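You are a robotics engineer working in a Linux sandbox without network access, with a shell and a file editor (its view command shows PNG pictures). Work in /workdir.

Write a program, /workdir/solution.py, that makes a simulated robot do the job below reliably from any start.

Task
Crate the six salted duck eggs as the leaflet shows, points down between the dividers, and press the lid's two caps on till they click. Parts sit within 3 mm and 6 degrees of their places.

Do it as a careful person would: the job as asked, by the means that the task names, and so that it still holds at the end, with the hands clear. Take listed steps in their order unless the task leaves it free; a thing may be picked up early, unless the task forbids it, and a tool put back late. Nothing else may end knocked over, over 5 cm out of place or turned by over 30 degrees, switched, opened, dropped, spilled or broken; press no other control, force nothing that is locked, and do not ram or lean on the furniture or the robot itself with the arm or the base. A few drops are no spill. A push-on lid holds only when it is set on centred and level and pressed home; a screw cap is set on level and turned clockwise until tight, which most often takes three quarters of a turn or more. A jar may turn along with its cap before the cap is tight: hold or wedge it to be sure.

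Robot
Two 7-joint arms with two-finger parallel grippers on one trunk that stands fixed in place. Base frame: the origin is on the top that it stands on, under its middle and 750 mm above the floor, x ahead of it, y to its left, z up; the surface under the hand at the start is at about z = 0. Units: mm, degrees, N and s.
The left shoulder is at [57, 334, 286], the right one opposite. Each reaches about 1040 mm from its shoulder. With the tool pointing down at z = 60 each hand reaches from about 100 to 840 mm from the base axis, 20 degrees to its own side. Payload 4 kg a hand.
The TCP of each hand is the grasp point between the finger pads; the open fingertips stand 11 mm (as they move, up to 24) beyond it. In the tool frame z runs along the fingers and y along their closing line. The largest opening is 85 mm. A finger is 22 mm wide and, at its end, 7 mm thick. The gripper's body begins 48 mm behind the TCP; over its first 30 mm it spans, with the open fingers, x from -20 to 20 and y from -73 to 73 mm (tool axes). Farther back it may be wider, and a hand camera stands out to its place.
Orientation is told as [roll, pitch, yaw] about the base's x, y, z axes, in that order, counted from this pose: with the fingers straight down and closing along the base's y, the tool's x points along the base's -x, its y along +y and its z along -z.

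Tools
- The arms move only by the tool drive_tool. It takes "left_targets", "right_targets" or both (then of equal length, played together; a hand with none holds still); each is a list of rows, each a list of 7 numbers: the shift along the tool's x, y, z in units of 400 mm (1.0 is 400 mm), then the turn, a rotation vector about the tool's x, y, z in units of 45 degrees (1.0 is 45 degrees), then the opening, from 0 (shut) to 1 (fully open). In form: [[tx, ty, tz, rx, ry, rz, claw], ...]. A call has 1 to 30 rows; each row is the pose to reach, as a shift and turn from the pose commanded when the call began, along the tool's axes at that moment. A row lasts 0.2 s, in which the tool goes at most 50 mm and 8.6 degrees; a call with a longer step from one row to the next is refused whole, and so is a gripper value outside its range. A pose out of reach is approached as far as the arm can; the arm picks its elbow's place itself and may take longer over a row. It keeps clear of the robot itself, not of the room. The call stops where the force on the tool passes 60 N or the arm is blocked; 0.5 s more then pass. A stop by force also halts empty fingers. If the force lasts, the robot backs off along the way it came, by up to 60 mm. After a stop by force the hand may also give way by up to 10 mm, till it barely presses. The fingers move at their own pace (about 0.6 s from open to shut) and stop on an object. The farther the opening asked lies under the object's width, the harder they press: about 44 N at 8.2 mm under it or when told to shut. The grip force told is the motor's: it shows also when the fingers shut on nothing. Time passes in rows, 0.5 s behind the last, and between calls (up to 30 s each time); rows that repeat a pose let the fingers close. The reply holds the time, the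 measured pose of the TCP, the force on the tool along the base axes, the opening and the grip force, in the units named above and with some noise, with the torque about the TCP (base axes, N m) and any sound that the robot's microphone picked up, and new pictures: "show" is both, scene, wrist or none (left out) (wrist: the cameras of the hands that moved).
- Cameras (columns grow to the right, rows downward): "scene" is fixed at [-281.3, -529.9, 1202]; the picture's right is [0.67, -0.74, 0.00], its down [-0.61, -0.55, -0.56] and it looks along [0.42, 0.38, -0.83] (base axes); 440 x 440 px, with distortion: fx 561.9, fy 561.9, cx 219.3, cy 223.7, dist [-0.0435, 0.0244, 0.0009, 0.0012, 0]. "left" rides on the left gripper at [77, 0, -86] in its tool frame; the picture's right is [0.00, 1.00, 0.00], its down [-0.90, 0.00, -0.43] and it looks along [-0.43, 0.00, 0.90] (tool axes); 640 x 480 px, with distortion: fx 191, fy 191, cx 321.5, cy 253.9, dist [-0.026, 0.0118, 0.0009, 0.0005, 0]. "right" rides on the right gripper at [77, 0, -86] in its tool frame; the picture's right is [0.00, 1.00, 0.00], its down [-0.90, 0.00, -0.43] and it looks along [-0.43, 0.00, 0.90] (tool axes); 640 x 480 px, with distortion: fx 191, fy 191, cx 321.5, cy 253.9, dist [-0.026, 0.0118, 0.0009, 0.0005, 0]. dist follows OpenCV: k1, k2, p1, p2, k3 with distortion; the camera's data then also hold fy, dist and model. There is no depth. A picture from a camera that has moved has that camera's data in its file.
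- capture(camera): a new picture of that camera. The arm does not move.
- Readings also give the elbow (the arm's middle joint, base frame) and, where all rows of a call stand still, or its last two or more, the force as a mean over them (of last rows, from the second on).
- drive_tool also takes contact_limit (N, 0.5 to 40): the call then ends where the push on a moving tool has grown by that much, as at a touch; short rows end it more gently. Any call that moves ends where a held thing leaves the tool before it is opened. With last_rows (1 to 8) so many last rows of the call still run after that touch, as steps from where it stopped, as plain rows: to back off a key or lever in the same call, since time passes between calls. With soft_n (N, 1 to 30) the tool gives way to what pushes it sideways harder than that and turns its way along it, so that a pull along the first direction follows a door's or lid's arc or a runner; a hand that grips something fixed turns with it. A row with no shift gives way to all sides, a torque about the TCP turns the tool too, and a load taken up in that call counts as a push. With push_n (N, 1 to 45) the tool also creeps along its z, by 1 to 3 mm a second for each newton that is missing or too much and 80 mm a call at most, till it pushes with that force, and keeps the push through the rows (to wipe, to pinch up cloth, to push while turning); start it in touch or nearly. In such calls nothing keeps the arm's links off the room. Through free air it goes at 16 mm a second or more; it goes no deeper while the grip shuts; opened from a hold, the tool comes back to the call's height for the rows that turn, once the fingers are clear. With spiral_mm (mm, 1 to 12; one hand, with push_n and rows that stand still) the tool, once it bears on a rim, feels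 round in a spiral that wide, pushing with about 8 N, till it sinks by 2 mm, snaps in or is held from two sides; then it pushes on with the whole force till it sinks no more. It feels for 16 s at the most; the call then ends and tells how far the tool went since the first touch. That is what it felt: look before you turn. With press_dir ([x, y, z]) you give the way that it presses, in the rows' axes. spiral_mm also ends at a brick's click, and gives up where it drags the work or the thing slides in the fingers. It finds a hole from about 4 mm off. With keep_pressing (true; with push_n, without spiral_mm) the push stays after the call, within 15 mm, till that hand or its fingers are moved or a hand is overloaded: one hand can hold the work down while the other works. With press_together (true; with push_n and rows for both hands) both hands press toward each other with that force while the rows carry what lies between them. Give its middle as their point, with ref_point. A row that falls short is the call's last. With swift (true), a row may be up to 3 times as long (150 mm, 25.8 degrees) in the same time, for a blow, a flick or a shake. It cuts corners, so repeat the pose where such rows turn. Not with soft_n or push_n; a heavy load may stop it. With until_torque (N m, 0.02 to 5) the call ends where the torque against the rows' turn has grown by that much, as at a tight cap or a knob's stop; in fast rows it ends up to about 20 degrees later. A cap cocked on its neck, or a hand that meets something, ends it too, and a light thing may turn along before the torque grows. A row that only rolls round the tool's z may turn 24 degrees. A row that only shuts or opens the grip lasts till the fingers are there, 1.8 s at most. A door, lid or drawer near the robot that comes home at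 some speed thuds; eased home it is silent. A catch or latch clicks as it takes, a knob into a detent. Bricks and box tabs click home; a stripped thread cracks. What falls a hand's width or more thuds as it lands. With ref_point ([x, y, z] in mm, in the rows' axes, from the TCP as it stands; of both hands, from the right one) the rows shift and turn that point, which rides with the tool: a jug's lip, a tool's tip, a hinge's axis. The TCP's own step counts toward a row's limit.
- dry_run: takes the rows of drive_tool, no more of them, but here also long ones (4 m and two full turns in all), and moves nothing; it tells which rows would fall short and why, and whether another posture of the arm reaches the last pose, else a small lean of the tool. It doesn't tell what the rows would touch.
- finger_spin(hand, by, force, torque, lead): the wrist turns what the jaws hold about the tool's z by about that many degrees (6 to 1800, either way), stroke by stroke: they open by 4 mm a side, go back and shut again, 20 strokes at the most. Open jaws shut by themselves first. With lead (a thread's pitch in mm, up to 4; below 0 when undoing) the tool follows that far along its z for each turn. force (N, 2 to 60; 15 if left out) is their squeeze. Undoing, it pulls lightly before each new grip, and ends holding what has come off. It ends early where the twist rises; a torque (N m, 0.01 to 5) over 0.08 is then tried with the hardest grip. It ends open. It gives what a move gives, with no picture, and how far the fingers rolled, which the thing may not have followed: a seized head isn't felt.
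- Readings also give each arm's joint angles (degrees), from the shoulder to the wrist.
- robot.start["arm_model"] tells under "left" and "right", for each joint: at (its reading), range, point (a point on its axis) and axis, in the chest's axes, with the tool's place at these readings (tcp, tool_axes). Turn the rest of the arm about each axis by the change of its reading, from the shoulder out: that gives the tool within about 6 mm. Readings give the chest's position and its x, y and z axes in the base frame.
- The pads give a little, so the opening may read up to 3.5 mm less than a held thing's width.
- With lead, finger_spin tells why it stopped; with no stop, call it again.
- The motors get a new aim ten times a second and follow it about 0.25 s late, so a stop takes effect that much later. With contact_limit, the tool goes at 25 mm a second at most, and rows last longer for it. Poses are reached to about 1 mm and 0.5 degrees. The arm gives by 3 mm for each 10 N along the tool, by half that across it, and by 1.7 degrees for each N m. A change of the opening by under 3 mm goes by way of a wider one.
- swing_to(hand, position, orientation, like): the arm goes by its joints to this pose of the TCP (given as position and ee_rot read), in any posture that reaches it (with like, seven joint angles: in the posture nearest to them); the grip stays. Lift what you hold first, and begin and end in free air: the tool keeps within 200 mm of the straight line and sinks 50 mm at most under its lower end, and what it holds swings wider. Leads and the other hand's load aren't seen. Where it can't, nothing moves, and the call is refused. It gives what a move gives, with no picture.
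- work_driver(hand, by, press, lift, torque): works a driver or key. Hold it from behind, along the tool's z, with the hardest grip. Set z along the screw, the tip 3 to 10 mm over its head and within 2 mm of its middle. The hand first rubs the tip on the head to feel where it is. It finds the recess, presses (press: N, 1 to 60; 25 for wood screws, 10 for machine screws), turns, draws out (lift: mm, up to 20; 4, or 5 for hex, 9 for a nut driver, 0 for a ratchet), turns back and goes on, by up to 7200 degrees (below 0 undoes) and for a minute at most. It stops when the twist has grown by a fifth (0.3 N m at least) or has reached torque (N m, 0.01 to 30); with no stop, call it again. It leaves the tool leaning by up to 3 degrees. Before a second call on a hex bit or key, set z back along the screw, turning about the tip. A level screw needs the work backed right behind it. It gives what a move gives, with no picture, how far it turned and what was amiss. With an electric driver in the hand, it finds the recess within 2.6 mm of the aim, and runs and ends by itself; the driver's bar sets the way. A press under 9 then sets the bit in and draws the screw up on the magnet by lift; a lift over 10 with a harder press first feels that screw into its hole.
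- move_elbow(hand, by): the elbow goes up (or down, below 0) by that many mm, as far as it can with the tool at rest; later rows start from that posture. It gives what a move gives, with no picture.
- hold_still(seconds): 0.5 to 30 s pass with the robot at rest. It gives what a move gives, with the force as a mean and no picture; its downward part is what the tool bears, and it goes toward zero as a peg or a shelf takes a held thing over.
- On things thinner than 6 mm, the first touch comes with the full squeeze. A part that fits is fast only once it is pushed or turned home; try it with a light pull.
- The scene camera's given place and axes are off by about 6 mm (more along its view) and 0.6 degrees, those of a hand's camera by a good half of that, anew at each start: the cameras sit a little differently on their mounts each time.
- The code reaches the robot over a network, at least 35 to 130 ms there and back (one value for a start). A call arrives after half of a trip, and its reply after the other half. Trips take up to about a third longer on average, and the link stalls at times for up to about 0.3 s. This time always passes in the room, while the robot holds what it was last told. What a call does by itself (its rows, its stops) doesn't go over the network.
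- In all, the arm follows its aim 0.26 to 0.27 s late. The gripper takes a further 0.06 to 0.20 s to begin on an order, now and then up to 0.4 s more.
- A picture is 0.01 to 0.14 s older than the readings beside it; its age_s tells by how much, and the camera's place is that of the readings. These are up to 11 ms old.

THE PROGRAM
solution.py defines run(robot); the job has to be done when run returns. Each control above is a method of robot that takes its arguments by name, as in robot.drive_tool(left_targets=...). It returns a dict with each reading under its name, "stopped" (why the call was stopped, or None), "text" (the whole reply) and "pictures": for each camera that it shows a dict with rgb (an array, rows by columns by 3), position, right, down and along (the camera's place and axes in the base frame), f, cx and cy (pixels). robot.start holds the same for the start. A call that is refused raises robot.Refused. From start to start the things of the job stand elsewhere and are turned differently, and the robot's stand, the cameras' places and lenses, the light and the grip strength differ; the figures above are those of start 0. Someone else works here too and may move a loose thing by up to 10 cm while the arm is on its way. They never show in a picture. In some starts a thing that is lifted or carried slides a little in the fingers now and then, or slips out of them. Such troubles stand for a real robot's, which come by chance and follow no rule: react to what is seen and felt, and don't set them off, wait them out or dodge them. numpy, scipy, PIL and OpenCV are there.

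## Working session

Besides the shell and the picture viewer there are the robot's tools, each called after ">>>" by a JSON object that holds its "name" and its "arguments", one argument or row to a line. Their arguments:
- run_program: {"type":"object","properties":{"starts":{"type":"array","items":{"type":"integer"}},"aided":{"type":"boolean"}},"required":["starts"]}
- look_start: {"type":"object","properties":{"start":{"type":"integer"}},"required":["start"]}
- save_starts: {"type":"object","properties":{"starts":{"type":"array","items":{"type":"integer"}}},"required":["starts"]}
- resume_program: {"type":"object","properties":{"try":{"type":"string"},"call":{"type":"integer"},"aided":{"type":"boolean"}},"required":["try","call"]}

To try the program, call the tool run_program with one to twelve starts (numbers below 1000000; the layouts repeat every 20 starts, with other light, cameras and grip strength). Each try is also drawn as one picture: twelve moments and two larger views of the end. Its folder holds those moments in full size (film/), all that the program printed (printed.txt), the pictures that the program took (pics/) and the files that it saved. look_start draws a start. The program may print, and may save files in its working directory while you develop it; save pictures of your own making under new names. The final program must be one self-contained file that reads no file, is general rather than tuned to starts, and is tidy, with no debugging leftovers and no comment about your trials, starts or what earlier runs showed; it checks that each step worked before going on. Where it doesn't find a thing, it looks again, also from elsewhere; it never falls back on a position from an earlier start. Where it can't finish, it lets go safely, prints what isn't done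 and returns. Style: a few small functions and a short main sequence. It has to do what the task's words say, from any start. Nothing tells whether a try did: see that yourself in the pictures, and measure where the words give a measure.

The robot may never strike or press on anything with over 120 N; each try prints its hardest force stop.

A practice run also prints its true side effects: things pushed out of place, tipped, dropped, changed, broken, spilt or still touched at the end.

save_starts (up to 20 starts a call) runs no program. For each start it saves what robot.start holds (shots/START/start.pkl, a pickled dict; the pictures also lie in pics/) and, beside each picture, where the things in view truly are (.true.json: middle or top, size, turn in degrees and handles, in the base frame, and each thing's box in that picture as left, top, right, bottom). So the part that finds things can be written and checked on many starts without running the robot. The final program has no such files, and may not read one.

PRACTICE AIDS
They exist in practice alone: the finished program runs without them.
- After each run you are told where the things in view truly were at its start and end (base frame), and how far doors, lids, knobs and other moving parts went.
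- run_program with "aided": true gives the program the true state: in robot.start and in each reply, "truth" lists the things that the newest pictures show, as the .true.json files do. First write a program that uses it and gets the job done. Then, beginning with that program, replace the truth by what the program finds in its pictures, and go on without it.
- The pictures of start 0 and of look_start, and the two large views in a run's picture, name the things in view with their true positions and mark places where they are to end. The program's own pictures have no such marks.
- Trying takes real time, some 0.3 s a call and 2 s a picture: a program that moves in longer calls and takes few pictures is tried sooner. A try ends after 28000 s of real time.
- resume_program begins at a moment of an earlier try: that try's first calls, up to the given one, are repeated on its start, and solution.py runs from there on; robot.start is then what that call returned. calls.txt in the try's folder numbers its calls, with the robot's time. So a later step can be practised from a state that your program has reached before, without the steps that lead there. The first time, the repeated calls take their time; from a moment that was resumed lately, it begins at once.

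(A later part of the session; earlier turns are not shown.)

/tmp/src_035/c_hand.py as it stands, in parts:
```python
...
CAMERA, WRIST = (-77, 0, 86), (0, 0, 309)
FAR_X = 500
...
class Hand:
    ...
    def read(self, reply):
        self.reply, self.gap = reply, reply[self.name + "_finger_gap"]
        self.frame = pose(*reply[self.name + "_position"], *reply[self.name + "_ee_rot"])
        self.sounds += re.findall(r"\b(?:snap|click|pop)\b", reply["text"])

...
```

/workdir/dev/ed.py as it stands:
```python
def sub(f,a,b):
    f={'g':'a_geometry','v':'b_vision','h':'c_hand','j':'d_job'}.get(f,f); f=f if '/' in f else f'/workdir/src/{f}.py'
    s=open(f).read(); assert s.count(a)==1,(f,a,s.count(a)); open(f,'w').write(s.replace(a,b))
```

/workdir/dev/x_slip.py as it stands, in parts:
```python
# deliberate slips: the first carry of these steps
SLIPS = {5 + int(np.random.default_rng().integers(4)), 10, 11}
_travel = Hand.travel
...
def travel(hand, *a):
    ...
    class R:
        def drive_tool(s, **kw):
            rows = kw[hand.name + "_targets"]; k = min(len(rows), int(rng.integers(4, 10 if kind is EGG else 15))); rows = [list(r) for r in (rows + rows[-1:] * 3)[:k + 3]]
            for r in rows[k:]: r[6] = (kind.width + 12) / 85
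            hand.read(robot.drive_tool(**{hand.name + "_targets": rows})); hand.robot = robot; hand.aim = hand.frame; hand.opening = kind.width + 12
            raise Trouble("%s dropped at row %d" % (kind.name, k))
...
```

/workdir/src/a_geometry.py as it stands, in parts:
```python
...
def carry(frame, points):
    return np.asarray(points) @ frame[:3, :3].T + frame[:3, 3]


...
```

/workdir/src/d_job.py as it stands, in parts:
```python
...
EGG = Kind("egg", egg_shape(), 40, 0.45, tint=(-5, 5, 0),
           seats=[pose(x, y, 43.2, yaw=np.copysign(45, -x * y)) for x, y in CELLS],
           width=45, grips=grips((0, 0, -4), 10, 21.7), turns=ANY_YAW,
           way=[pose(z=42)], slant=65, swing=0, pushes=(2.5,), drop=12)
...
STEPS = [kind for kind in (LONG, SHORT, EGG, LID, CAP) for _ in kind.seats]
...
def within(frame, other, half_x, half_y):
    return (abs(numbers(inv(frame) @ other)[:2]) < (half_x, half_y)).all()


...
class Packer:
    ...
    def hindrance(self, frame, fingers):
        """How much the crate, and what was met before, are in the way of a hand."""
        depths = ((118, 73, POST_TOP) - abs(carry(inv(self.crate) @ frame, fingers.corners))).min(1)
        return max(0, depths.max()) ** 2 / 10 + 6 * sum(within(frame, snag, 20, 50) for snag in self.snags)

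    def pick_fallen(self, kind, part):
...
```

>>> {"name": "resume_program", "arguments": {
  "try": "035_start113",
  "call": 546,
  "aided": true
}}

```text
start 113: the program ran to its end; ended at 1089 s after 31 calls; force stops 0; side effects: none; picture: runs/040_start113/film.png
truly, at the start (base frame, mm): egg crate middle [270.0, 79.0, 51.0], turned -84.0 degrees; salted duck egg middle [213.0, 390.0, 40.0], turned -85.0 degrees; salted duck egg middle [221.0, 291.0, 40.0], turned -85.0 degrees; salted duck egg middle [298.0, 397.0, 40.0], turned -85.0 degrees; salted duck egg middle [306.0, 297.0, 40.0], turned -85.0 degrees; salted duck egg middle [383.0, 404.0, 40.0], turned -85.0 degrees; salted duck egg middle [390.0, 304.0, 40.0], turned -85.0 degrees; long divider middle [227.0, -221.0, 29.0], turned -88.0 degrees; short divider middle [171.0, -198.0, 29.0], turned 2.0 degrees; short divider middle [176.0, -329.0, 29.0], turned 2.0 degrees; slatted lid middle [374.0, -256.0, 43.0], turned -88.0 degrees; post cap middle [208.0, -353.0, 18.0], turned 60.0 degrees; post cap middle [273.0, -370.0, 18.0], turned -88.0 degrees; egg crate leaflet middle [596.0, 59.0, 133.0], turned -90.0 degrees; egg board middle [317.0, 348.0, 15.0], turned -86.0 degrees; crate parts board middle [304.0, -259.0, 15.0], turned -88.0 degrees
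truly, at the end (base frame, mm): egg crate middle [267.0, 75.0, 51.0], turned -84.0 degrees; salted duck egg middle [237.0, 72.0, 43.0], turned -84.0 degrees; salted duck egg middle [302.0, 20.0, 44.0], turned -60.0 degrees; salted duck egg middle [244.0, 14.0, 43.0], turned 67.0 degrees; salted duck egg middle [296.0, 78.0, 43.0], turned 6.0 degrees; salted duck egg middle [290.0, 136.0, 43.0], turned -144.0 degrees; salted duck egg middle [231.0, 129.0, 43.0], turned 155.0 degrees; long divider middle [266.0, 75.0, 30.0], turned -84.0 degrees; short divider middle [263.0, 103.0, 30.0], turned 96.0 degrees; short divider middle [269.0, 46.0, 30.0], turned 96.0 degrees; slatted lid middle [267.0, 75.0, 76.0], turned -84.0 degrees; post cap middle [277.0, -23.0, 98.0], turned 8.0 degrees; post cap middle [256.0, 172.0, 98.0], turned -140.0 degrees; crate parts board middle [304.0, -259.0, 15.0], turned -88.0 degrees; egg crate leaflet middle [596.0, 59.0, 133.0], turned -90.0 degrees; egg board middle [318.0, 348.0, 15.0], turned -85.0 degrees
```

```bash
cd /workdir; for r in 39 40; do dev/P $r | sed -E 's/ +/ /g'; done; dev/S 39 | head -1 | cut -c1-600
```

```text
100: @169 pf egg [474 182 21] t87/84 e1 ok>22; @188 pf egg [399 371 40] t18/15 e1 ok>0; @222 FINAL 0/0 1/1 1/1 1/3 1/3 0/1 1/1 1/1 0/3 313/0 477/0 286/0
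113: @31 FINAL 1/0 1/0 1/0 1/1 0/0 1/1 0/0 0/3 1/1 0/0 1/0 1/0
039_start100 | j1 76 j4 140 j7 172 sw4 | j1 62 j4 129 j7 113 sw0 | tilts 16.1/14 1.2/1 3.0/3 3.0/3 1.0/1 | low l5:11.7 l6:0.3 r15:10.1 l20:11.5 l0:10.9
```

```bash
cd /workdir && grep -B3 "TRUE egg crate leaflet" runs/039_start100/log.txt | grep -E "^[0-9]|leaflet" | sed -E 's/ j \[[^]]*\]//' | cut -c1-170 | tail -6; python3 - <<'E'
exec(open('/workdir/dev/ed.py').read())
f='/workdir/dev/x_slip.py'
sub(f,'SLIPS = {5 + int(np.random.default_rng().integers(4)), 10, 11}','''RNG = np.random.default_rng(); MODE = RNG.random() < 0.5
SLIPS = [3 + int(RNG.integers(5)), 8, 8, 8] if MODE else [10, 11, 11, 11]
if MODE: del STEPS[9:]''')
sub(f,'rng.integers(4, 10 if kind is EGG else 15)','rng.integers(3, 8) if kind is EGG else rng.integers(4, 15)')
E
dev/B dev/x_slip.py
```

```text
      TRUE egg crate leaflet (597.0, 59.0, 133.0) 0 -90.0 
165 capture left
166 drive l 698.8 {'contact_limit': 4} [476.5, 186.9, 42.6] [-2.3, -19.9, -127.3] F [0.8, 0.3, 0.5] g 58.7 0.1 stopped in row 11 (left hand): TOUCH
      TRUE egg crate leaflet (599.0, 59.0, 133.0) 0 -91.0 
168 drive l 700.6  [477.4, 187.5, 43.1] [-2.2, -19.9, -127.3] F [-0.3, 0.6, -0.1] g 44.7 28.3
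      TRUE egg crate leaflet (600.0, 59.0, 133.0) 0 -91.0 
```

```bash
cd /workdir && python3 - <<'E'
exec(open('/workdir/dev/ed.py').read())
sub('j','''        """How much the crate, and what was met before, are in the way of a hand."""''','''        """How much the crate, the leaflet behind it, and what was met before are in the way of a hand."""''')
sub('j','''        return max(0, depths.max()) ** 2 / 10 + 6 * sum(within(frame, snag, 20, 50) for snag in self.snags)
''','''        snags = sum(within(frame, snag, 20, 50) for snag in self.snags)
        return max(0, depths.max()) ** 2 / 10 + max(0, carry(frame, CAMERA)[0] - FAR_X) / 6 + 6 * snags
''')
E
dev/B dev/x_slip.py; cp -r src /tmp/src_041
```

```text
(no output)
```

>>> {"name": "run_program", "arguments": {
  "starts": [101,102,104,106,107,108,109,110,111,112,115,118],
  "aided": true
}}

```text
start 101: the program ran to its end; ended at 1539 s after 732 calls; force stops 0; side effects: asin egg5 was dropped, not set down; picture: runs/041_start101/film.png
truly, at the start (base frame, mm): egg crate middle [296.0, 2.0, 51.0], turned -76.0 degrees; salted duck egg middle [277.0, 339.0, 40.0], turned -93.0 degrees; salted duck egg middle [273.0, 239.0, 40.0], turned -93.0 degrees; salted duck egg middle [362.0, 335.0, 40.0], turned -93.0 degrees; salted duck egg middle [357.0, 235.0, 40.0], turned -93.0 degrees; salted duck egg middle [447.0, 331.0, 40.0], turned -93.0 degrees; salted duck egg middle [442.0, 231.0, 40.0], turned -93.0 degrees; long divider middle [287.0, -266.0, 29.0], turned -90.0 degrees; short divider middle [232.0, -239.0, 29.0], turned 0.0 degrees; short divider middle [231.0, -371.0, 29.0], turned 0.0 degrees; slatted lid middle [431.0, -307.0, 43.0], turned -90.0 degrees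; post cap middle [281.0, -391.0, 18.0], turned -90.0 degrees; post cap middle [325.0, -416.0, 18.0], turned -90.0 degrees; egg board middle [375.0, 285.0, 15.0], turned -93.0 degrees; egg crate leaflet middle [650.0, 22.0, 133.0], turned -90.0 degrees; crate parts board middle [361.0, -306.0, 15.0], turned -90.0 degrees
truly, at the end (base frame, mm): egg crate middle [291.0, 3.0, 51.0], turned -76.0 degrees; salted duck egg middle [334.0, -46.0, 44.0], turned -2.0 degrees; salted duck egg middle [277.0, -60.0, 44.0], turned 30.0 degrees; salted duck egg middle [320.0, 11.0, 44.0], turned -126.0 degrees; salted duck egg middle [263.0, -4.0, 43.0], turned 163.0 degrees; salted duck egg middle [305.0, 67.0, 44.0], turned -127.0 degrees; salted duck egg middle [248.0, 52.0, 44.0], turned 139.0 degrees; long divider middle [292.0, 3.0, 30.0], turned -76.0 degrees; short divider middle [299.0, -24.0, 30.0], turned 104.0 degrees; short divider middle [285.0, 31.0, 30.0], turned -76.0 degrees; slatted lid middle [431.0, -307.0, 43.0], turned -90.0 degrees; post cap middle [280.0, -391.0, 18.0], turned -90.0 degrees; post cap middle [325.0, -416.0, 18.0], turned -90.0 degrees; crate parts board middle [361.0, -306.0, 15.0], turned -90.0 degrees; egg board middle [377.0, 285.0, 15.0], turned -92.0 degrees; egg crate leaflet middle [650.0, 22.0, 133.0], turned -90.0 degrees
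The crate is packed and both caps have clicked.

start 102: the program ran to its end; ended at 1319 s after 747 calls; force stops 0; side effects: none; picture: runs/041_start102/film.png
truly, at the start (base frame, mm): egg crate middle [344.0, 5.0, 51.0], turned 62.0 degrees; salted duck egg middle [268.0, 328.0, 40.0], turned -92.0 degrees; salted duck egg middle [264.0, 228.0, 40.0], turned -92.0 degrees; salted duck egg middle [353.0, 325.0, 40.0], turned -92.0 degrees; salted duck egg middle [349.0, 225.0, 40.0], turned -92.0 degrees; salted duck egg middle [438.0, 322.0, 40.0], turned -92.0 degrees; salted duck egg middle [434.0, 222.0, 40.0], turned -92.0 degrees; long divider middle [305.0, -255.0, 29.0], turned -90.0 degrees; short divider middle [250.0, -229.0, 29.0], turned 0.0 degrees; short divider middle [250.0, -361.0, 29.0], turned 0.0 degrees; slatted lid middle [450.0, -295.0, 43.0], turned -90.0 degrees; post cap middle [301.0, -398.0, 18.0], turned 63.0 degrees; post cap middle [345.0, -405.0, 18.0], turned -90.0 degrees; egg board middle [366.0, 274.0, 15.0], turned -92.0 degrees; crate parts board middle [380.0, -295.0, 15.0], turned -90.0 degrees; egg crate leaflet middle [646.0, 9.0, 133.0], turned -90.0 degrees
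truly, at the end (base frame, mm): egg crate middle [343.0, 4.0, 51.0], turned 62.0 degrees; salted duck egg middle [341.0, -61.0, 43.0], turned -148.0 degrees; salted duck egg middle [369.0, -10.0, 43.0], turned -59.0 degrees; salted duck egg middle [396.0, 41.0, 44.0], turned -170.0 degrees; salted duck egg middle [289.0, -33.0, 43.0], turned -148.0 degrees; salted duck egg middle [317.0, 17.0, 44.0], turned -74.0 degrees; salted duck egg middle [344.0, 69.0, 43.0], turned -59.0 degrees; long divider middle [343.0, 4.0, 30.0], turned 62.0 degrees; short divider middle [329.0, -22.0, 30.0], turned 62.0 degrees; short divider middle [357.0, 29.0, 30.0], turned 62.0 degrees; slatted lid middle [343.0, 4.0, 76.0], turned -119.0 degrees; post cap middle [296.0, -82.0, 98.0], turned 104.0 degrees; post cap middle [381.0, 1.0, 96.0], turned -42.0 degrees; crate parts board middle [380.0, -295.0, 15.0], turned -90.0 degrees; egg board middle [366.0, 273.0, 15.0], turned -92.0 degrees; egg crate leaflet middle [646.0, 9.0, 133.0], turned -90.0 degrees
Stopped: no cap is to be seen. Not done: cap

start 104: the program ran to its end; ended at 1217 s after 613 calls; force stops 0; side effects: none; picture: runs/041_start104/film.png
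truly, at the start (base frame, mm): egg crate middle [330.0, 1.0, 51.0], turned -100.0 degrees; salted duck egg middle [261.0, 359.0, 40.0], turned -93.0 degrees; salted duck egg middle [256.0, 260.0, 40.0], turned -93.0 degrees; salted duck egg middle [346.0, 355.0, 40.0], turned -93.0 degrees; salted duck egg middle [341.0, 255.0, 40.0], turned -93.0 degrees; salted duck egg middle [431.0, 350.0, 40.0], turned -93.0 degrees; salted duck egg middle [426.0, 250.0, 40.0], turned -93.0 degrees; long divider middle [281.0, -265.0, 29.0], turned -96.0 degrees; short divider middle [229.0, -233.0, 29.0], turned -6.0 degrees; short divider middle [214.0, -365.0, 29.0], turned -6.0 degrees; slatted lid middle [420.0, -321.0, 43.0], turned -96.0 degrees; post cap middle [262.0, -389.0, 18.0], turned -96.0 degrees; post cap middle [304.0, -419.0, 18.0], turned -96.0 degrees; egg crate leaflet middle [646.0, 9.0, 133.0], turned -90.0 degrees; crate parts board middle [351.0, -313.0, 15.0], turned -96.0 degrees; egg board middle [359.0, 304.0, 15.0], turned -93.0 degrees
truly, at the end (base frame, mm): egg crate middle [330.0, 1.0, 51.0], turned -99.0 degrees; salted duck egg middle [350.0, -61.0, 43.0], turned -128.0 degrees; salted duck egg middle [360.0, -4.0, 43.0], turned -38.0 degrees; salted duck egg middle [292.0, -52.0, 44.0], turned -154.0 degrees; salted duck egg middle [369.0, 54.0, 43.0], turned -131.0 degrees; salted duck egg middle [301.0, 6.0, 44.0], turned -56.0 degrees; salted duck egg middle [310.0, 63.0, 43.0], turned -40.0 degrees; long divider middle [330.0, 1.0, 30.0], turned -99.0 degrees; short divider middle [326.0, -27.0, 30.0], turned 81.0 degrees; short divider middle [335.0, 29.0, 30.0], turned -99.0 degrees; slatted lid middle [331.0, 1.0, 76.0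], turned -99.0 degrees; post cap middle [346.0, 98.0, 98.0], turned 107.0 degrees; post cap middle [256.0, -151.0, 11.0], turned 78.0 degrees; egg board middle [356.0, 304.0, 15.0], turned -93.0 degrees; crate parts board middle [351.0, -313.0, 15.0], turned -96.0 degrees; egg crate leaflet middle [646.0, 9.0, 133.0], turned -90.0 degrees
Stopped: the cap is not where it was expected. Not done: cap

start 106: the program ran to its end; ended at 1422 s after 700 calls; force stops 0; side effects: none; picture: runs/041_start106/film.png
truly, at the start (base frame, mm): egg crate middle [294.0, 33.0, 51.0], turned -98.0 degrees; salted duck egg middle [219.0, 358.0, 40.0], turned -92.0 degrees; salted duck egg middle [216.0, 258.0, 40.0], turned -92.0 degrees; salted duck egg middle [304.0, 355.0, 40.0], turned -92.0 degrees; salted duck egg middle [301.0, 255.0, 40.0], turned -92.0 degrees; salted duck egg middle [389.0, 352.0, 40.0], turned -92.0 degrees; salted duck egg middle [386.0, 252.0, 40.0], turned -92.0 degrees; long divider middle [221.0, -272.0, 29.0], turned -87.0 degrees; short divider middle [165.0, -249.0, 29.0], turned 3.0 degrees; short divider middle [171.0, -381.0, 29.0], turned 3.0 degrees; slatted lid middle [368.0, -305.0, 43.0], turned -87.0 degrees; post cap middle [222.0, -397.0, 18.0], turned -87.0 degrees; post cap middle [268.0, -420.0, 18.0], turned -87.0 degrees; egg crate leaflet middle [596.0, 9.0, 133.0], turned -90.0 degrees; egg board middle [318.0, 304.0, 15.0], turned -92.0 degrees; crate parts board middle [298.0, -308.0, 15.0], turned -87.0 degrees
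truly, at the end (base frame, mm): egg crate middle [291.0, 35.0, 51.0], turned -97.0 degrees; salted duck egg middle [313.0, -26.0, 43.0], turned -97.0 degrees; salted duck egg middle [255.0, -19.0, 43.0], turned 23.0 degrees; salted duck egg middle [320.0, 31.0, 43.0], turned 83.0 degrees; salted duck egg middle [262.0, 38.0, 44.0], turned -88.0 degrees; salted duck egg middle [329.0, 90.0, 44.0], turned 83.0 degrees; salted duck egg middle [268.0, 96.0, 43.0], turned -38.0 degrees; long divider middle [291.0, 34.0, 30.0], turned -97.0 degrees; short divider middle [288.0, 6.0, 30.0], turned 83.0 degrees; short divider middle [294.0, 63.0, 30.0], turned -97.0 degrees; slatted lid middle [367.0, -305.0, 43.0], turned -87.0 degrees; post cap middle [222.0, -398.0, 18.0], turned -87.0 degrees; post cap middle [269.0, -420.0, 18.0], turned -87.0 degrees; crate parts board middle [298.0, -308.0, 15.0], turned -87.0 degrees; egg board middle [319.0, 306.0, 15.0], turned -91.0 degrees; egg crate leaflet middle [599.0, 9.0, 133.0], turned -91.0 degrees
The crate is packed and both caps have clicked.

start 107: the program ran to its end; ended at 1143 s after 597 calls; force stops 0; side effects: none; picture: runs/041_start107/film.png
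truly, at the start (base frame, mm): egg crate middle [291.0, 10.0, 51.0], turned -73.0 degrees; salted duck egg middle [268.0, 314.0, 40.0], turned -87.0 degrees; salted duck egg middle [272.0, 214.0, 40.0], turned -87.0 degrees; salted duck egg middle [353.0, 317.0, 40.0], turned -87.0 degrees; salted duck egg middle [357.0, 217.0, 40.0], turned -87.0 degrees; salted duck egg middle [438.0, 321.0, 40.0], turned -87.0 degrees; salted duck egg middle [442.0, 221.0, 40.0], turned -87.0 degrees; long divider middle [305.0, -255.0, 29.0], turned -90.0 degrees; short divider middle [250.0, -229.0, 29.0], turned 0.0 degrees; short divider middle [250.0, -361.0, 29.0], turned 0.0 degrees; slatted lid middle [450.0, -295.0, 43.0], turned -90.0 degrees; post cap middle [300.0, -380.0, 18.0], turned -90.0 degrees; post cap middle [345.0, -405.0, 18.0], turned -90.0 degrees; crate parts board middle [380.0, -295.0, 15.0], turned -90.0 degrees; egg board middle [370.0, 268.0, 15.0], turned -88.0 degrees; egg crate leaflet middle [650.0, 22.0, 133.0], turned -90.0 degrees
truly, at the end (base frame, mm): egg crate middle [290.0, 10.0, 51.0], turned -73.0 degrees; salted duck egg middle [336.0, -37.0, 43.0], turned -102.0 degrees; salted duck egg middle [279.0, -54.0, 44.0], turned 36.0 degrees; salted duck egg middle [318.0, 19.0, 44.0], turned -116.0 degrees; salted duck egg middle [262.0, 1.0, 43.0], turned 167.0 degrees; salted duck egg middle [301.0, 74.0, 44.0], turned -116.0 degrees; salted duck egg middle [245.0, 56.0, 43.0], turned 168.0 degrees; long divider middle [290.0, 10.0, 30.0], turned 107.0 degrees; short divider middle [299.0, -17.0, 30.0], turned 107.0 degrees; short divider middle [282.0, 37.0, 30.0], turned 107.0 degrees; slatted lid middle [290.0, 10.0, 76.0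], turned -73.0 degrees; post cap middle [261.0, 103.0, 98.0], turned 107.0 degrees; post cap middle [293.0, -84.0, 97.0], turned -88.0 degrees; egg board middle [371.0, 270.0, 15.0], turned -88.0 degrees
Stopped: the right hand was stopped on its way. Not done: cap
The hands are not clear: the right hand was stopped on its way

start 108: the program ran to its end; ended at 1338 s after 735 calls; force stops 0; side effects: none; picture: runs/041_start108/film.png
truly, at the start (base frame, mm): egg crate middle [340.0, 22.0, 51.0], turned -76.0 degrees; salted duck egg middle [272.0, 335.0, 40.0], turned -93.0 degrees; salted duck egg middle [267.0, 235.0, 40.0], turned -93.0 degrees; salted duck egg middle [357.0, 331.0, 40.0], turned -93.0 degrees; salted duck egg middle [352.0, 231.0, 40.0], turned -93.0 degrees; salted duck egg middle [442.0, 327.0, 40.0], turned -93.0 degrees; salted duck egg middle [437.0, 227.0, 40.0], turned -93.0 degrees; long divider middle [274.0, -244.0, 29.0], turned -95.0 degrees; short divider middle [222.0, -213.0, 29.0], turned -5.0 degrees; short divider middle [211.0, -344.0, 29.0], turned -5.0 degrees; slatted lid middle [415.0, -296.0, 43.0], turned -95.0 degrees; post cap middle [259.0, -368.0, 18.0], turned -95.0 degrees; post cap middle [300.0, -415.0, 18.0], turned 17.0 degrees; crate parts board middle [346.0, -290.0, 15.0], turned -95.0 degrees; egg board middle [370.0, 280.0, 15.0], turned -93.0 degrees; egg crate leaflet middle [637.0, 13.0, 133.0], turned -90.0 degrees
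truly, at the end (base frame, mm): egg crate middle [336.0, 24.0, 51.0], turned -76.0 degrees; salted duck egg middle [379.0, -25.0, 43.0], turned -105.0 degrees; salted duck egg middle [322.0, -40.0, 44.0], turned 30.0 degrees; salted duck egg middle [365.0, 31.0, 43.0], turned -133.0 degrees; salted duck egg middle [308.0, 17.0, 44.0], turned 160.0 degrees; salted duck egg middle [351.0, 87.0, 44.0], turned -130.0 degrees; salted duck egg middle [522.0, 142.0, 23.0], turned -55.0 degrees; long divider middle [336.0, 24.0, 30.0], turned -76.0 degrees; short divider middle [344.0, -4.0, 30.0], turned 104.0 degrees; short divider middle [329.0, 52.0, 30.0], turned -76.0 degrees; slatted lid middle [417.0, -296.0, 43.0], turned -95.0 degrees; post cap middle [260.0, -367.0, 18.0], turned -95.0 degrees; post cap middle [301.0, -415.0, 18.0], turned 16.0 degrees; egg board middle [370.0, 280.0, 15.0], turned -93.0 degrees; crate parts board middle [347.0, -290.0, 15.0], turned -95.0 degrees; egg crate leaflet middle [638.0, 13.0, 133.0], turned -90.0 degrees
Stopped: the egg is not where it was expected. Not done: egg

start 109: the program ran to its end; ended at 1026 s after 524 calls; force stops 0; side effects: none; picture: runs/041_start109/film.png
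truly, at the start (base frame, mm): egg crate middle [281.0, -11.0, 51.0], turned -67.0 degrees; salted duck egg middle [267.0, 359.0, 40.0], turned -90.0 degrees; salted duck egg middle [266.0, 259.0, 40.0], turned -90.0 degrees; salted duck egg middle [352.0, 359.0, 40.0], turned -90.0 degrees; salted duck egg middle [351.0, 259.0, 40.0], turned -90.0 degrees; salted duck egg middle [437.0, 358.0, 40.0], turned -90.0 degrees; salted duck egg middle [436.0, 258.0, 40.0], turned -90.0 degrees; long divider middle [277.0, -262.0, 29.0], turned -91.0 degrees; short divider middle [223.0, -235.0, 29.0], turned -1.0 degrees; short divider middle [220.0, -367.0, 29.0], turned -1.0 degrees; slatted lid middle [421.0, -305.0, 43.0], turned -91.0 degrees; post cap middle [269.0, -387.0, 18.0], turned -91.0 degrees; post cap middle [308.0, -427.0, 18.0], turned -88.0 degrees; crate parts board middle [351.0, -304.0, 15.0], turned -91.0 degrees; egg board middle [367.0, 309.0, 15.0], turned -90.0 degrees; egg crate leaflet middle [633.0, 31.0, 133.0], turned -89.0 degrees
truly, at the end (base frame, mm): egg crate middle [279.0, -10.0, 51.0], turned -66.0 degrees; salted duck egg middle [330.0, -51.0, 44.0], turned -82.0 degrees; salted duck egg middle [276.0, -76.0, 43.0], turned 175.0 degrees; salted duck egg middle [306.0, 2.0, 44.0], turned -117.0 degrees; salted duck egg middle [252.0, -22.0, 43.0], turned 174.0 degrees; salted duck egg middle [282.0, 55.0, 44.0], turned -109.0 degrees; salted duck egg middle [229.0, 30.0, 43.0], turned 174.0 degrees; short divider middle [292.0, -37.0, 30.0], turned 114.0 degrees; short divider middle [267.0, 16.0, 30.0], turned -66.0 degrees; slatted lid middle [279.0, -10.0, 76.0], turned -66.0 degrees; post cap middle [239.0, 79.0, 98.0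], turned -68.0 degrees; post cap middle [319.0, -100.0, 98.0], turned 115.0 degrees; egg board middle [368.0, 308.0, 15.0], turned -90.0 degrees; crate parts board middle [351.0, -304.0, 15.0], turned -91.0 degrees; egg crate leaflet middle [633.0, 31.0, 133.0], turned -89.0 degrees
The crate is packed and both caps have clicked.

start 110: the program ran to its end; ended at 1346 s after 645 calls; force stops 0; side effects: none; picture: runs/041_start110/film.png
truly, at the start (base frame, mm): egg crate middle [269.0, 26.0, 51.0], turned 9.0 degrees; salted duck egg middle [225.0, 358.0, 40.0], turned -92.0 degrees; salted duck egg middle [221.0, 258.0, 40.0], turned -92.0 degrees; salted duck egg middle [310.0, 355.0, 40.0], turned -92.0 degrees; salted duck egg middle [306.0, 255.0, 40.0], turned -92.0 degrees; salted duck egg middle [395.0, 351.0, 40.0], turned -92.0 degrees; salted duck egg middle [391.0, 252.0, 40.0], turned -92.0 degrees; long divider middle [229.0, -265.0, 29.0], turned -98.0 degrees; short divider middle [161.0, -363.0, 29.0], turned -8.0 degrees; slatted lid middle [368.0, -324.0, 43.0], turned -98.0 degrees; post cap middle [208.0, -388.0, 18.0], turned -98.0 degrees; post cap middle [249.0, -419.0, 18.0], turned -98.0 degrees; egg crate leaflet middle [596.0, 3.0, 133.0], turned -91.0 degrees; egg board middle [323.0, 304.0, 15.0], turned -92.0 degrees; crate parts board middle [298.0, -314.0, 15.0], turned -98.0 degrees
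truly, at the end (base frame, mm): egg crate middle [268.0, 26.0, 51.0], turned 10.0 degrees; salted duck egg middle [330.0, 6.0, 43.0], turned -80.0 degrees; salted duck egg middle [273.0, -3.0, 43.0], turned -111.0 degrees; salted duck egg middle [216.0, -13.0, 43.0], turned 99.0 degrees; salted duck egg middle [320.0, 65.0, 43.0], turned 130.0 degrees; salted duck egg middle [263.0, 55.0, 44.0], turned -131.0 degrees; salted duck egg middle [206.0, 45.0, 43.0], turned 160.0 degrees; long divider middle [268.0, 25.0, 30.0], turned 10.0 degrees; short divider middle [240.0, 21.0, 30.0], turned -170.0 degrees; short divider middle [296.0, 30.0, 30.0], turned 10.0 degrees; slatted lid middle [268.0, 26.0, 76.0], turned -170.0 degrees; post cap middle [365.0, 42.0, 98.0], turned -149.0 degrees; post cap middle [248.0, -421.0, 19.0], turned 144.0 degrees; egg board middle [323.0, 302.0, 15.0], turned -92.0 degrees; crate parts board middle [298.0, -314.0, 15.0], turned -98.0 degrees; egg crate leaflet middle [596.0, 3.0, 133.0], turned -91.0 degrees
Stopped: the cap is not where it was expected. Not done: cap

start 111: the program ran to its end; ended at 991 s after 504 calls; force stops 0; side effects: none; picture: runs/041_start111/film.png
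truly, at the start (base frame, mm): egg crate middle [236.0, 51.0, 51.0], turned -90.0 degrees; salted duck egg middle [219.0, 378.0, 40.0], turned -88.0 degrees; salted duck egg middle [223.0, 278.0, 40.0], turned -88.0 degrees; salted duck egg middle [304.0, 381.0, 40.0], turned -88.0 degrees; salted duck egg middle [308.0, 281.0, 40.0], turned -88.0 degrees; salted duck egg middle [389.0, 384.0, 40.0], turned -88.0 degrees; salted duck egg middle [393.0, 284.0, 40.0], turned -88.0 degrees; long divider middle [239.0, -196.0, 29.0], turned -88.0 degrees; short divider middle [183.0, -172.0, 29.0], turned 2.0 degrees; short divider middle [188.0, -304.0, 29.0], turned 2.0 degrees; slatted lid middle [386.0, -230.0, 43.0], turned -88.0 degrees; post cap middle [239.0, -321.0, 18.0], turned -88.0 degrees; post cap middle [293.0, -315.0, 18.0], turned 129.0 degrees; egg crate leaflet middle [598.0, 72.0, 133.0], turned -90.0 degrees; egg board middle [321.0, 332.0, 15.0], turned -88.0 degrees; crate parts board middle [316.0, -233.0, 15.0], turned -88.0 degrees
truly, at the end (base frame, mm): egg crate middle [236.0, 50.0, 51.0], turned -90.0 degrees; salted duck egg middle [265.0, -8.0, 44.0], turned -102.0 degrees; salted duck egg middle [206.0, -7.0, 43.0], turned -31.0 degrees; salted duck egg middle [265.0, 50.0, 44.0], turned -12.0 degrees; salted duck egg middle [207.0, 51.0, 43.0], turned -92.0 degrees; salted duck egg middle [266.0, 108.0, 44.0], turned -155.0 degrees; salted duck egg middle [207.0, 108.0, 43.0], turned 150.0 degrees; long divider middle [236.0, 50.0, 30.0], turned -91.0 degrees; short divider middle [237.0, 79.0, 30.0], turned 90.0 degrees; short divider middle [236.0, 22.0, 30.0], turned -90.0 degrees; slatted lid middle [236.0, 51.0, 76.0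], turned -91.0 degrees; post cap middle [235.0, -104.0, 18.0], turned -74.0 degrees; post cap middle [292.0, -315.0, 18.0], turned 129.0 degrees; egg board middle [322.0, 329.0, 15.0], turned -88.0 degrees; crate parts board middle [315.0, -233.0, 15.0], turned -88.0 degrees; egg crate leaflet middle [598.0, 72.0, 133.0], turned -90.0 degrees
Stopped: the cap is not where it was expected. Not done: cap, cap

start 112: the program ran to its end; ended at 1936 s after 958 calls; force stops 0; side effects: asin egg3 was dropped, not set down; picture: runs/041_start112/film.png
truly, at the start (base frame, mm): egg crate middle [273.0, -49.0, 51.0], turned 21.0 degrees; salted duck egg middle [276.0, 271.0, 40.0], turned -89.0 degrees; salted duck egg middle [278.0, 171.0, 40.0], turned -89.0 degrees; salted duck egg middle [361.0, 273.0, 40.0], turned -89.0 degrees; salted duck egg middle [363.0, 173.0, 40.0], turned -89.0 degrees; salted duck egg middle [446.0, 274.0, 40.0], turned -89.0 degrees; salted duck egg middle [448.0, 174.0, 40.0], turned -89.0 degrees; long divider middle [298.0, -321.0, 29.0], turned -90.0 degrees; short divider middle [243.0, -295.0, 29.0], turned 0.0 degrees; short divider middle [243.0, -427.0, 29.0], turned 0.0 degrees; slatted lid middle [443.0, -361.0, 43.0], turned -90.0 degrees; post cap middle [293.0, -446.0, 18.0], turned -90.0 degrees; post cap middle [338.0, -471.0, 18.0], turned -90.0 degrees; egg crate leaflet middle [646.0, -41.0, 133.0], turned -90.0 degrees; crate parts board middle [373.0, -361.0, 15.0], turned -90.0 degrees; egg board middle [377.0, 223.0, 15.0], turned -89.0 degrees
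truly, at the end (base frame, mm): egg crate middle [272.0, -51.0, 51.0], turned 21.0 degrees; salted duck egg middle [337.0, -57.0, 44.0], turned -85.0 degrees; salted duck egg middle [283.0, -78.0, 44.0], turned -176.0 degrees; salted duck egg middle [229.0, -100.0, 43.0], turned -99.0 degrees; salted duck egg middle [368.0, 75.0, 22.0], turned -46.0 degrees; salted duck egg middle [315.0, -2.0, 44.0], turned -111.0 degrees; salted duck egg middle [262.0, -24.0, 44.0], turned -91.0 degrees; long divider middle [272.0, -51.0, 30.0], turned 21.0 degrees; short divider middle [299.0, -40.0, 30.0], turned 21.0 degrees; short divider middle [245.0, -61.0, 30.0], turned 21.0 degrees; slatted lid middle [443.0, -361.0, 43.0], turned -90.0 degrees; post cap middle [293.0, -446.0, 18.0], turned -90.0 degrees; post cap middle [338.0, -471.0, 18.0], turned -90.0 degrees; egg board middle [378.0, 226.0, 15.0], turned -89.0 degrees; crate parts board middle [373.0, -361.0, 15.0], turned -90.0 degrees; folded yellow t-shirt middle [242.0, -780.0, 31.0], turned -89.0 degrees
Stopped: no egg is to be seen. Not done: egg

start 115: the program ran to its end; ended at 1583 s after 805 calls; force stops 0; side effects: none; picture: runs/041_start115/film.png
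truly, at the start (base frame, mm): egg crate middle [297.0, 49.0, 51.0], turned -116.0 degrees; salted duck egg middle [274.0, 401.0, 40.0], turned -93.0 degrees; salted duck egg middle [270.0, 301.0, 40.0], turned -93.0 degrees; salted duck egg middle [359.0, 397.0, 40.0], turned -93.0 degrees; salted duck egg middle [355.0, 297.0, 40.0], turned -93.0 degrees; salted duck egg middle [444.0, 393.0, 40.0], turned -93.0 degrees; salted duck egg middle [439.0, 293.0, 40.0], turned -93.0 degrees; long divider middle [273.0, -219.0, 29.0], turned -86.0 degrees; short divider middle [216.0, -198.0, 29.0], turned 4.0 degrees; short divider middle [226.0, -329.0, 29.0], turned 4.0 degrees; slatted lid middle [420.0, -248.0, 43.0], turned -86.0 degrees; post cap middle [277.0, -344.0, 18.0], turned -86.0 degrees; post cap middle [324.0, -366.0, 18.0], turned -86.0 degrees; egg board middle [372.0, 346.0, 15.0], turned -93.0 degrees; egg crate leaflet middle [647.0, 91.0, 133.0], turned -91.0 degrees; crate parts board middle [351.0, -253.0, 15.0], turned -86.0 degrees
truly, at the end (base frame, mm): egg crate middle [297.0, 51.0, 51.0], turned -114.0 degrees; salted duck egg middle [324.0, 39.0, 43.0], turned 34.0 degrees; salted duck egg middle [300.0, -14.0, 43.0], turned -144.0 degrees; salted duck egg middle [247.0, 11.0, 43.0], turned -178.0 degrees; salted duck egg middle [348.0, 91.0, 44.0], turned -163.0 degrees; salted duck egg middle [294.0, 116.0, 43.0], turned -85.0 degrees; salted duck egg middle [270.0, 64.0, 44.0], turned -74.0 degrees; long divider middle [297.0, 51.0, 30.0], turned -114.0 degrees; short divider middle [285.0, 24.0, 30.0], turned 66.0 degrees; short divider middle [309.0, 78.0, 30.0], turned 66.0 degrees; slatted lid middle [297.0, 51.0, 76.0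], turned -114.0 degrees; post cap middle [249.0, 36.0, 97.0], turned -162.0 degrees; post cap middle [338.0, 140.0, 98.0], turned -132.0 degrees; crate parts board middle [351.0, -253.0, 15.0], turned -86.0 degrees; egg board middle [372.0, 346.0, 15.0], turned -93.0 degrees; folded yellow t-shirt middle [242.0, -680.0, 31.0], turned -89.0 degrees
Stopped: no cap is to be seen. Not done: cap

start 118: the program ran to its end; ended at 1594 s after 829 calls; force stops 0; side effects: asin egg5 was dropped, not set down; picture: runs/041_start118/film.png
truly, at the start (base frame, mm): egg crate middle [293.0, 21.0, 51.0], turned -73.0 degrees; salted duck egg middle [270.0, 340.0, 40.0], turned -94.0 degrees; salted duck egg middle [262.0, 240.0, 40.0], turned -94.0 degrees; salted duck egg middle [355.0, 334.0, 40.0], turned -94.0 degrees; salted duck egg middle [347.0, 234.0, 40.0], turned -94.0 degrees; salted duck egg middle [439.0, 328.0, 40.0], turned -94.0 degrees; salted duck egg middle [432.0, 228.0, 40.0], turned -94.0 degrees; long divider middle [294.0, -262.0, 29.0], turned -87.0 degrees; short divider middle [238.0, -239.0, 29.0], turned 3.0 degrees; short divider middle [245.0, -371.0, 29.0], turned 3.0 degrees; slatted lid middle [441.0, -294.0, 43.0], turned -87.0 degrees; post cap middle [296.0, -387.0, 18.0], turned -87.0 degrees; post cap middle [343.0, -410.0, 18.0], turned -87.0 degrees; crate parts board middle [371.0, -298.0, 15.0], turned -87.0 degrees; egg crate leaflet middle [646.0, 9.0, 133.0], turned -90.0 degrees; egg board middle [366.0, 283.0, 15.0], turned -94.0 degrees
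truly, at the end (base frame, mm): egg crate middle [290.0, 22.0, 51.0], turned -72.0 degrees; salted duck egg middle [336.0, -24.0, 44.0], turned -93.0 degrees; salted duck egg middle [280.0, -42.0, 43.0], turned 168.0 degrees; salted duck egg middle [318.0, 31.0, 44.0], turned -128.0 degrees; salted duck egg middle [262.0, 12.0, 43.0], turned 167.0 degrees; salted duck egg middle [300.0, 86.0, 44.0], turned -114.0 degrees; salted duck egg middle [532.0, 57.0, 22.0], turned 143.0 degrees; long divider middle [290.0, 22.0, 30.0], turned -72.0 degrees; short divider middle [300.0, -6.0, 30.0], turned 108.0 degrees; short divider middle [282.0, 49.0, 30.0], turned 108.0 degrees; slatted lid middle [442.0, -294.0, 43.0], turned -87.0 degrees; post cap middle [297.0, -387.0, 18.0], turned -87.0 degrees; post cap middle [343.0, -410.0, 18.0], turned -87.0 degrees; crate parts board middle [372.0, -298.0, 15.0], turned -87.0 degrees; egg board middle [366.0, 281.0, 15.0], turned -94.0 degrees; egg crate leaflet middle [646.0, 9.0, 133.0], turned -90.0 degrees
Stopped: the egg is not where it was expected. Not done: egg
```

```bash
cd /workdir; dev/P 41 | sed -E 's/ +/ /g; s/; @[0-9]+ FINAL.*//; s/ at row//g; s/dropped/drop/g'
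```

```text
101: @220 egg drop 5; @247 pf egg [233 140 21] t90/91 e2 egg not ex; @247 egg not expected; @269 pf egg [233 140 21] t91/91 e1 egg not ex; @269 egg not expected; @294 pf egg [233 140 21] t86/91 e2 egg not ex; @294 egg not expected; @318 pf egg [233 141 21] t89/91 e1 ok>34; @337 pf egg [357 229 40] t33/35 e1 ok>0; @454 egg drop 3; @478 egg not expected; @507 pf egg [396 85 21] t91/91 e1 ok>91; @528 pf egg [443 230 40] t90/89 e0 ok>25; @549 pf egg [445 229 40] t18/17 e1 ok>0; @571 egg drop 5; @594 pf egg [395 194 30] t73/76 e1 ok>8; @616 egg drop 4; @639 pf egg [378 57 22] t77/76 e0 ok>77; @660 pf egg [443 232 39] t85/83 e0 ok>20; @681 pf egg [445 229 40] t17/17 e1 ok>0
102: @345 cap not expected; @356 cap drop 5; @405 cap drop 14; @416 pf cap [258 -33 30] t90/0 e91 cap cannot be gripped as i; @416 cap cannot be gripped as lies; @455 no cap seen x4; @611 pf cap [307 -94 34] t90/0 e66 cap cannot be gripped as i; @611 cap cannot be gripped as lies; @638 pf cap [295 -88 29] t90/0 e69 cap cannot be gripped as i; @638 cap cannot be gripped as lies; @659 pf cap [312 -93 13] t90/0 e87 cap cannot be gripped as i; @659 cap cannot be gripped as lies; @686 pf cap [301 -92 32] t90/0 e67 cap cannot be gripped as i; @686 cap cannot be gripped as lies; @707 pf cap [ 327 -103 16] t90/0 e90 cap cannot be gripped as i; @707 cap cannot be gripped as lies; @746 Stopped: no cap seen.
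104: @374 cap drop 11; @428 pf cap [ 255 -150 11] t90/87 e1 cap not ex; @428 cap not expected; @445 pf cap [ 255 -150 11] t90/87 e1 cap not ex; @445 cap not expected; @462 pf cap [ 255 -150 11] t90/87 e1 cap not ex; @462 cap not expected; @480 pf cap [ 255 -150 11] t90/87 e1 cap not ex; @480 cap not expected; @497 pf cap [ 255 -150 10] t90/87 e1 cap not ex; @497 cap not expected; @514 pf cap [ 255 -150 11] t90/87 e1 cap not ex; @514 cap not expected; @532 pf cap [ 255 -150 11] t90/87 e1 cap not ex; @532 cap not expected; @549 pf cap [ 255 -150 11] t90/87 e1 cap not ex; @549 cap not expected; @566 pf cap [ 255 -150 11] t90/87 e1 cap not ex; @566 cap not expected; @577 pf cap [ 255 -150 11] t90/87 e1 cap not ex; @577 cap not expected; @595 pf cap [ 255 -150 11] t90/87 e1 cap not ex; ...; @612 Stopped: cap not expected.
106: @157 egg drop 6; @347 pf egg [329 295 30] t77/76 e0 ok>42; @367 pf egg [389 248 40] t27/27 e0 ok>0; @388 egg drop 5; @416 pf egg [479 138 22] t76/76 e1 fingers met something by t; @416 fingers met something by egg; @446 pf egg [478 138 21] t77/76 e0 egg not ex; @446 egg not expected; @477 pf egg [479 138 22] t76/76 e0 ok>76; @496 pf egg [388 253 39] t84/82 e0 ok>19; @517 egg drop 6; @630 egg not expected
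107: @344 cap drop 9; @396 cap drop 7; @435 no cap seen; @457 pf cap [257 -97 -5] t90/90 e109 cap not ex; @457 cap not expected; @491 no cap seen x3; @586 <other>; @586 right hand stopped; @587 <other>; @587 right hand stopped; @588 <other>; @588 right hand stopped; @589 <other>; @589 right hand stopped; @590 <other>; @590 right hand stopped; @591 <other>; @591 Stopped: right hand stopped.; @592 <other>; @592 right hand stopped; @593 <other>; @593 right hand stopped; ...; @597 The hands are not clear: right hand stopped
108: @190 egg drop 5; @376 egg not expected x2; @426 <robot>; @441 egg not expected; @457 <robot>; @472 egg not expected; @487 <robot>; @502 egg not expected; @517 <robot>; @532 egg not expected; @547 <robot>; @565 no egg seen; @601 egg not expected x2; @654 <robot>; @669 egg not expected; @684 <robot>; @699 egg not expected; @734 Stopped: egg not expected.
109: @308 lid not in fingers; @349 cap drop 5 x2; @417 cap drop 4; @434 pf cap [ 254 -239 20] t180/180 e3 ok>115; @454 pf cap [ 305 -435 18] t90/84 e1 ok>25; @476 cap drop 8; @489 fingers met something by cap
110: @356 cap drop 11; @410 pf cap [456 -75 11] t90/87 e0 ok>25; @431 cap drop 14; @452 pf cap [ 120 -144 11] t180/180 e2 ok>115; @469 pf cap [ 244 -426 19] t90/87 e0 cap not ex; @469 cap not expected; @485 pf cap [ 244 -426 18] t90/87 e1 ok>90; @502 pf cap [ 249 -420 18] t90/87 e1 cap not ex; @502 cap not expected; @515 pf cap [ 249 -420 19] t90/87 e1 cap not ex; @515 cap not expected; @528 pf cap [ 249 -420 19] t90/87 e1 cap not ex; @528 cap not expected; @542 pf cap [ 249 -421 19] t90/87 e1 cap not ex; @542 cap not expected; @555 pf cap [ 249 -420 19] t90/87 e1 cap not ex; @555 cap not expected; @566 pf cap [ 249 -420 19] t90/87 e1 cap not ex; @566 cap not expected; @580 pf cap [ 249 -420 19] t90/87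 e1 cap not ex; @580 cap not expected; @593 pf cap [ 249 -421 19] t90/87 e1 cap not ex; ...; @643 Stopped: cap not expected.
111: @35 SLIP; @36 long divider not in fingers; @355 cap drop 8; @370 fingers met something by cap; @383 cap not expected x9; @503 Stopped: cap not expected.
112: @144 egg drop 6; @428 pf egg [323 94 21] t77/76 e0 ok>77; @449 pf egg [450 176 40] t83/81 e1 ok>48; @470 pf egg [450 172 40] t67/69 e1 ok>2; @493 egg drop 7; @519 pf egg [209 26 20] t91/76 e2 ok>36; @540 pf egg [450 172 40] t20/20 e1 ok>0; @562 egg drop 4; @588 pf egg [367 171 40] t102/98 e1 ok>47; @610 pf egg [450 172 41] t62/64 e1 ok>0; @633 egg drop 5; @661 egg not expected; @697 no egg seen x7; @957 Stopped: no egg seen.
115: @367 cap drop 4; @416 pf cap [ 328 -197 19] t90/87 e0 ok>25; @437 cap drop 9; @454 cap drop 7; @489 no cap seen x9; @804 Stopped: no cap seen.
118: @263 egg drop 6; @344 pf egg [383 30 22] t94/92 e1 ok>94; @365 pf egg [432 229 40] t83/86 e1 ok>18; @387 pf egg [432 223 40] t19/20 e0 ok>0; @409 egg drop 6; @438 pf egg [388 123 22] t90/91 e1 ok>90; @459 pf egg [433 225 40] t90/87 e1 ok>25; @481 egg drop 5; @504 pf egg [396 200 30] t60/62 e0 ok>0; @526 egg drop 4; @561 egg not expected; @576 <robot> x2; @593 egg not expected; @608 <robot>; @623 egg not expected x2; @673 <robot>; @688 egg not expected x4; @828 Stopped: egg not expected.
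```

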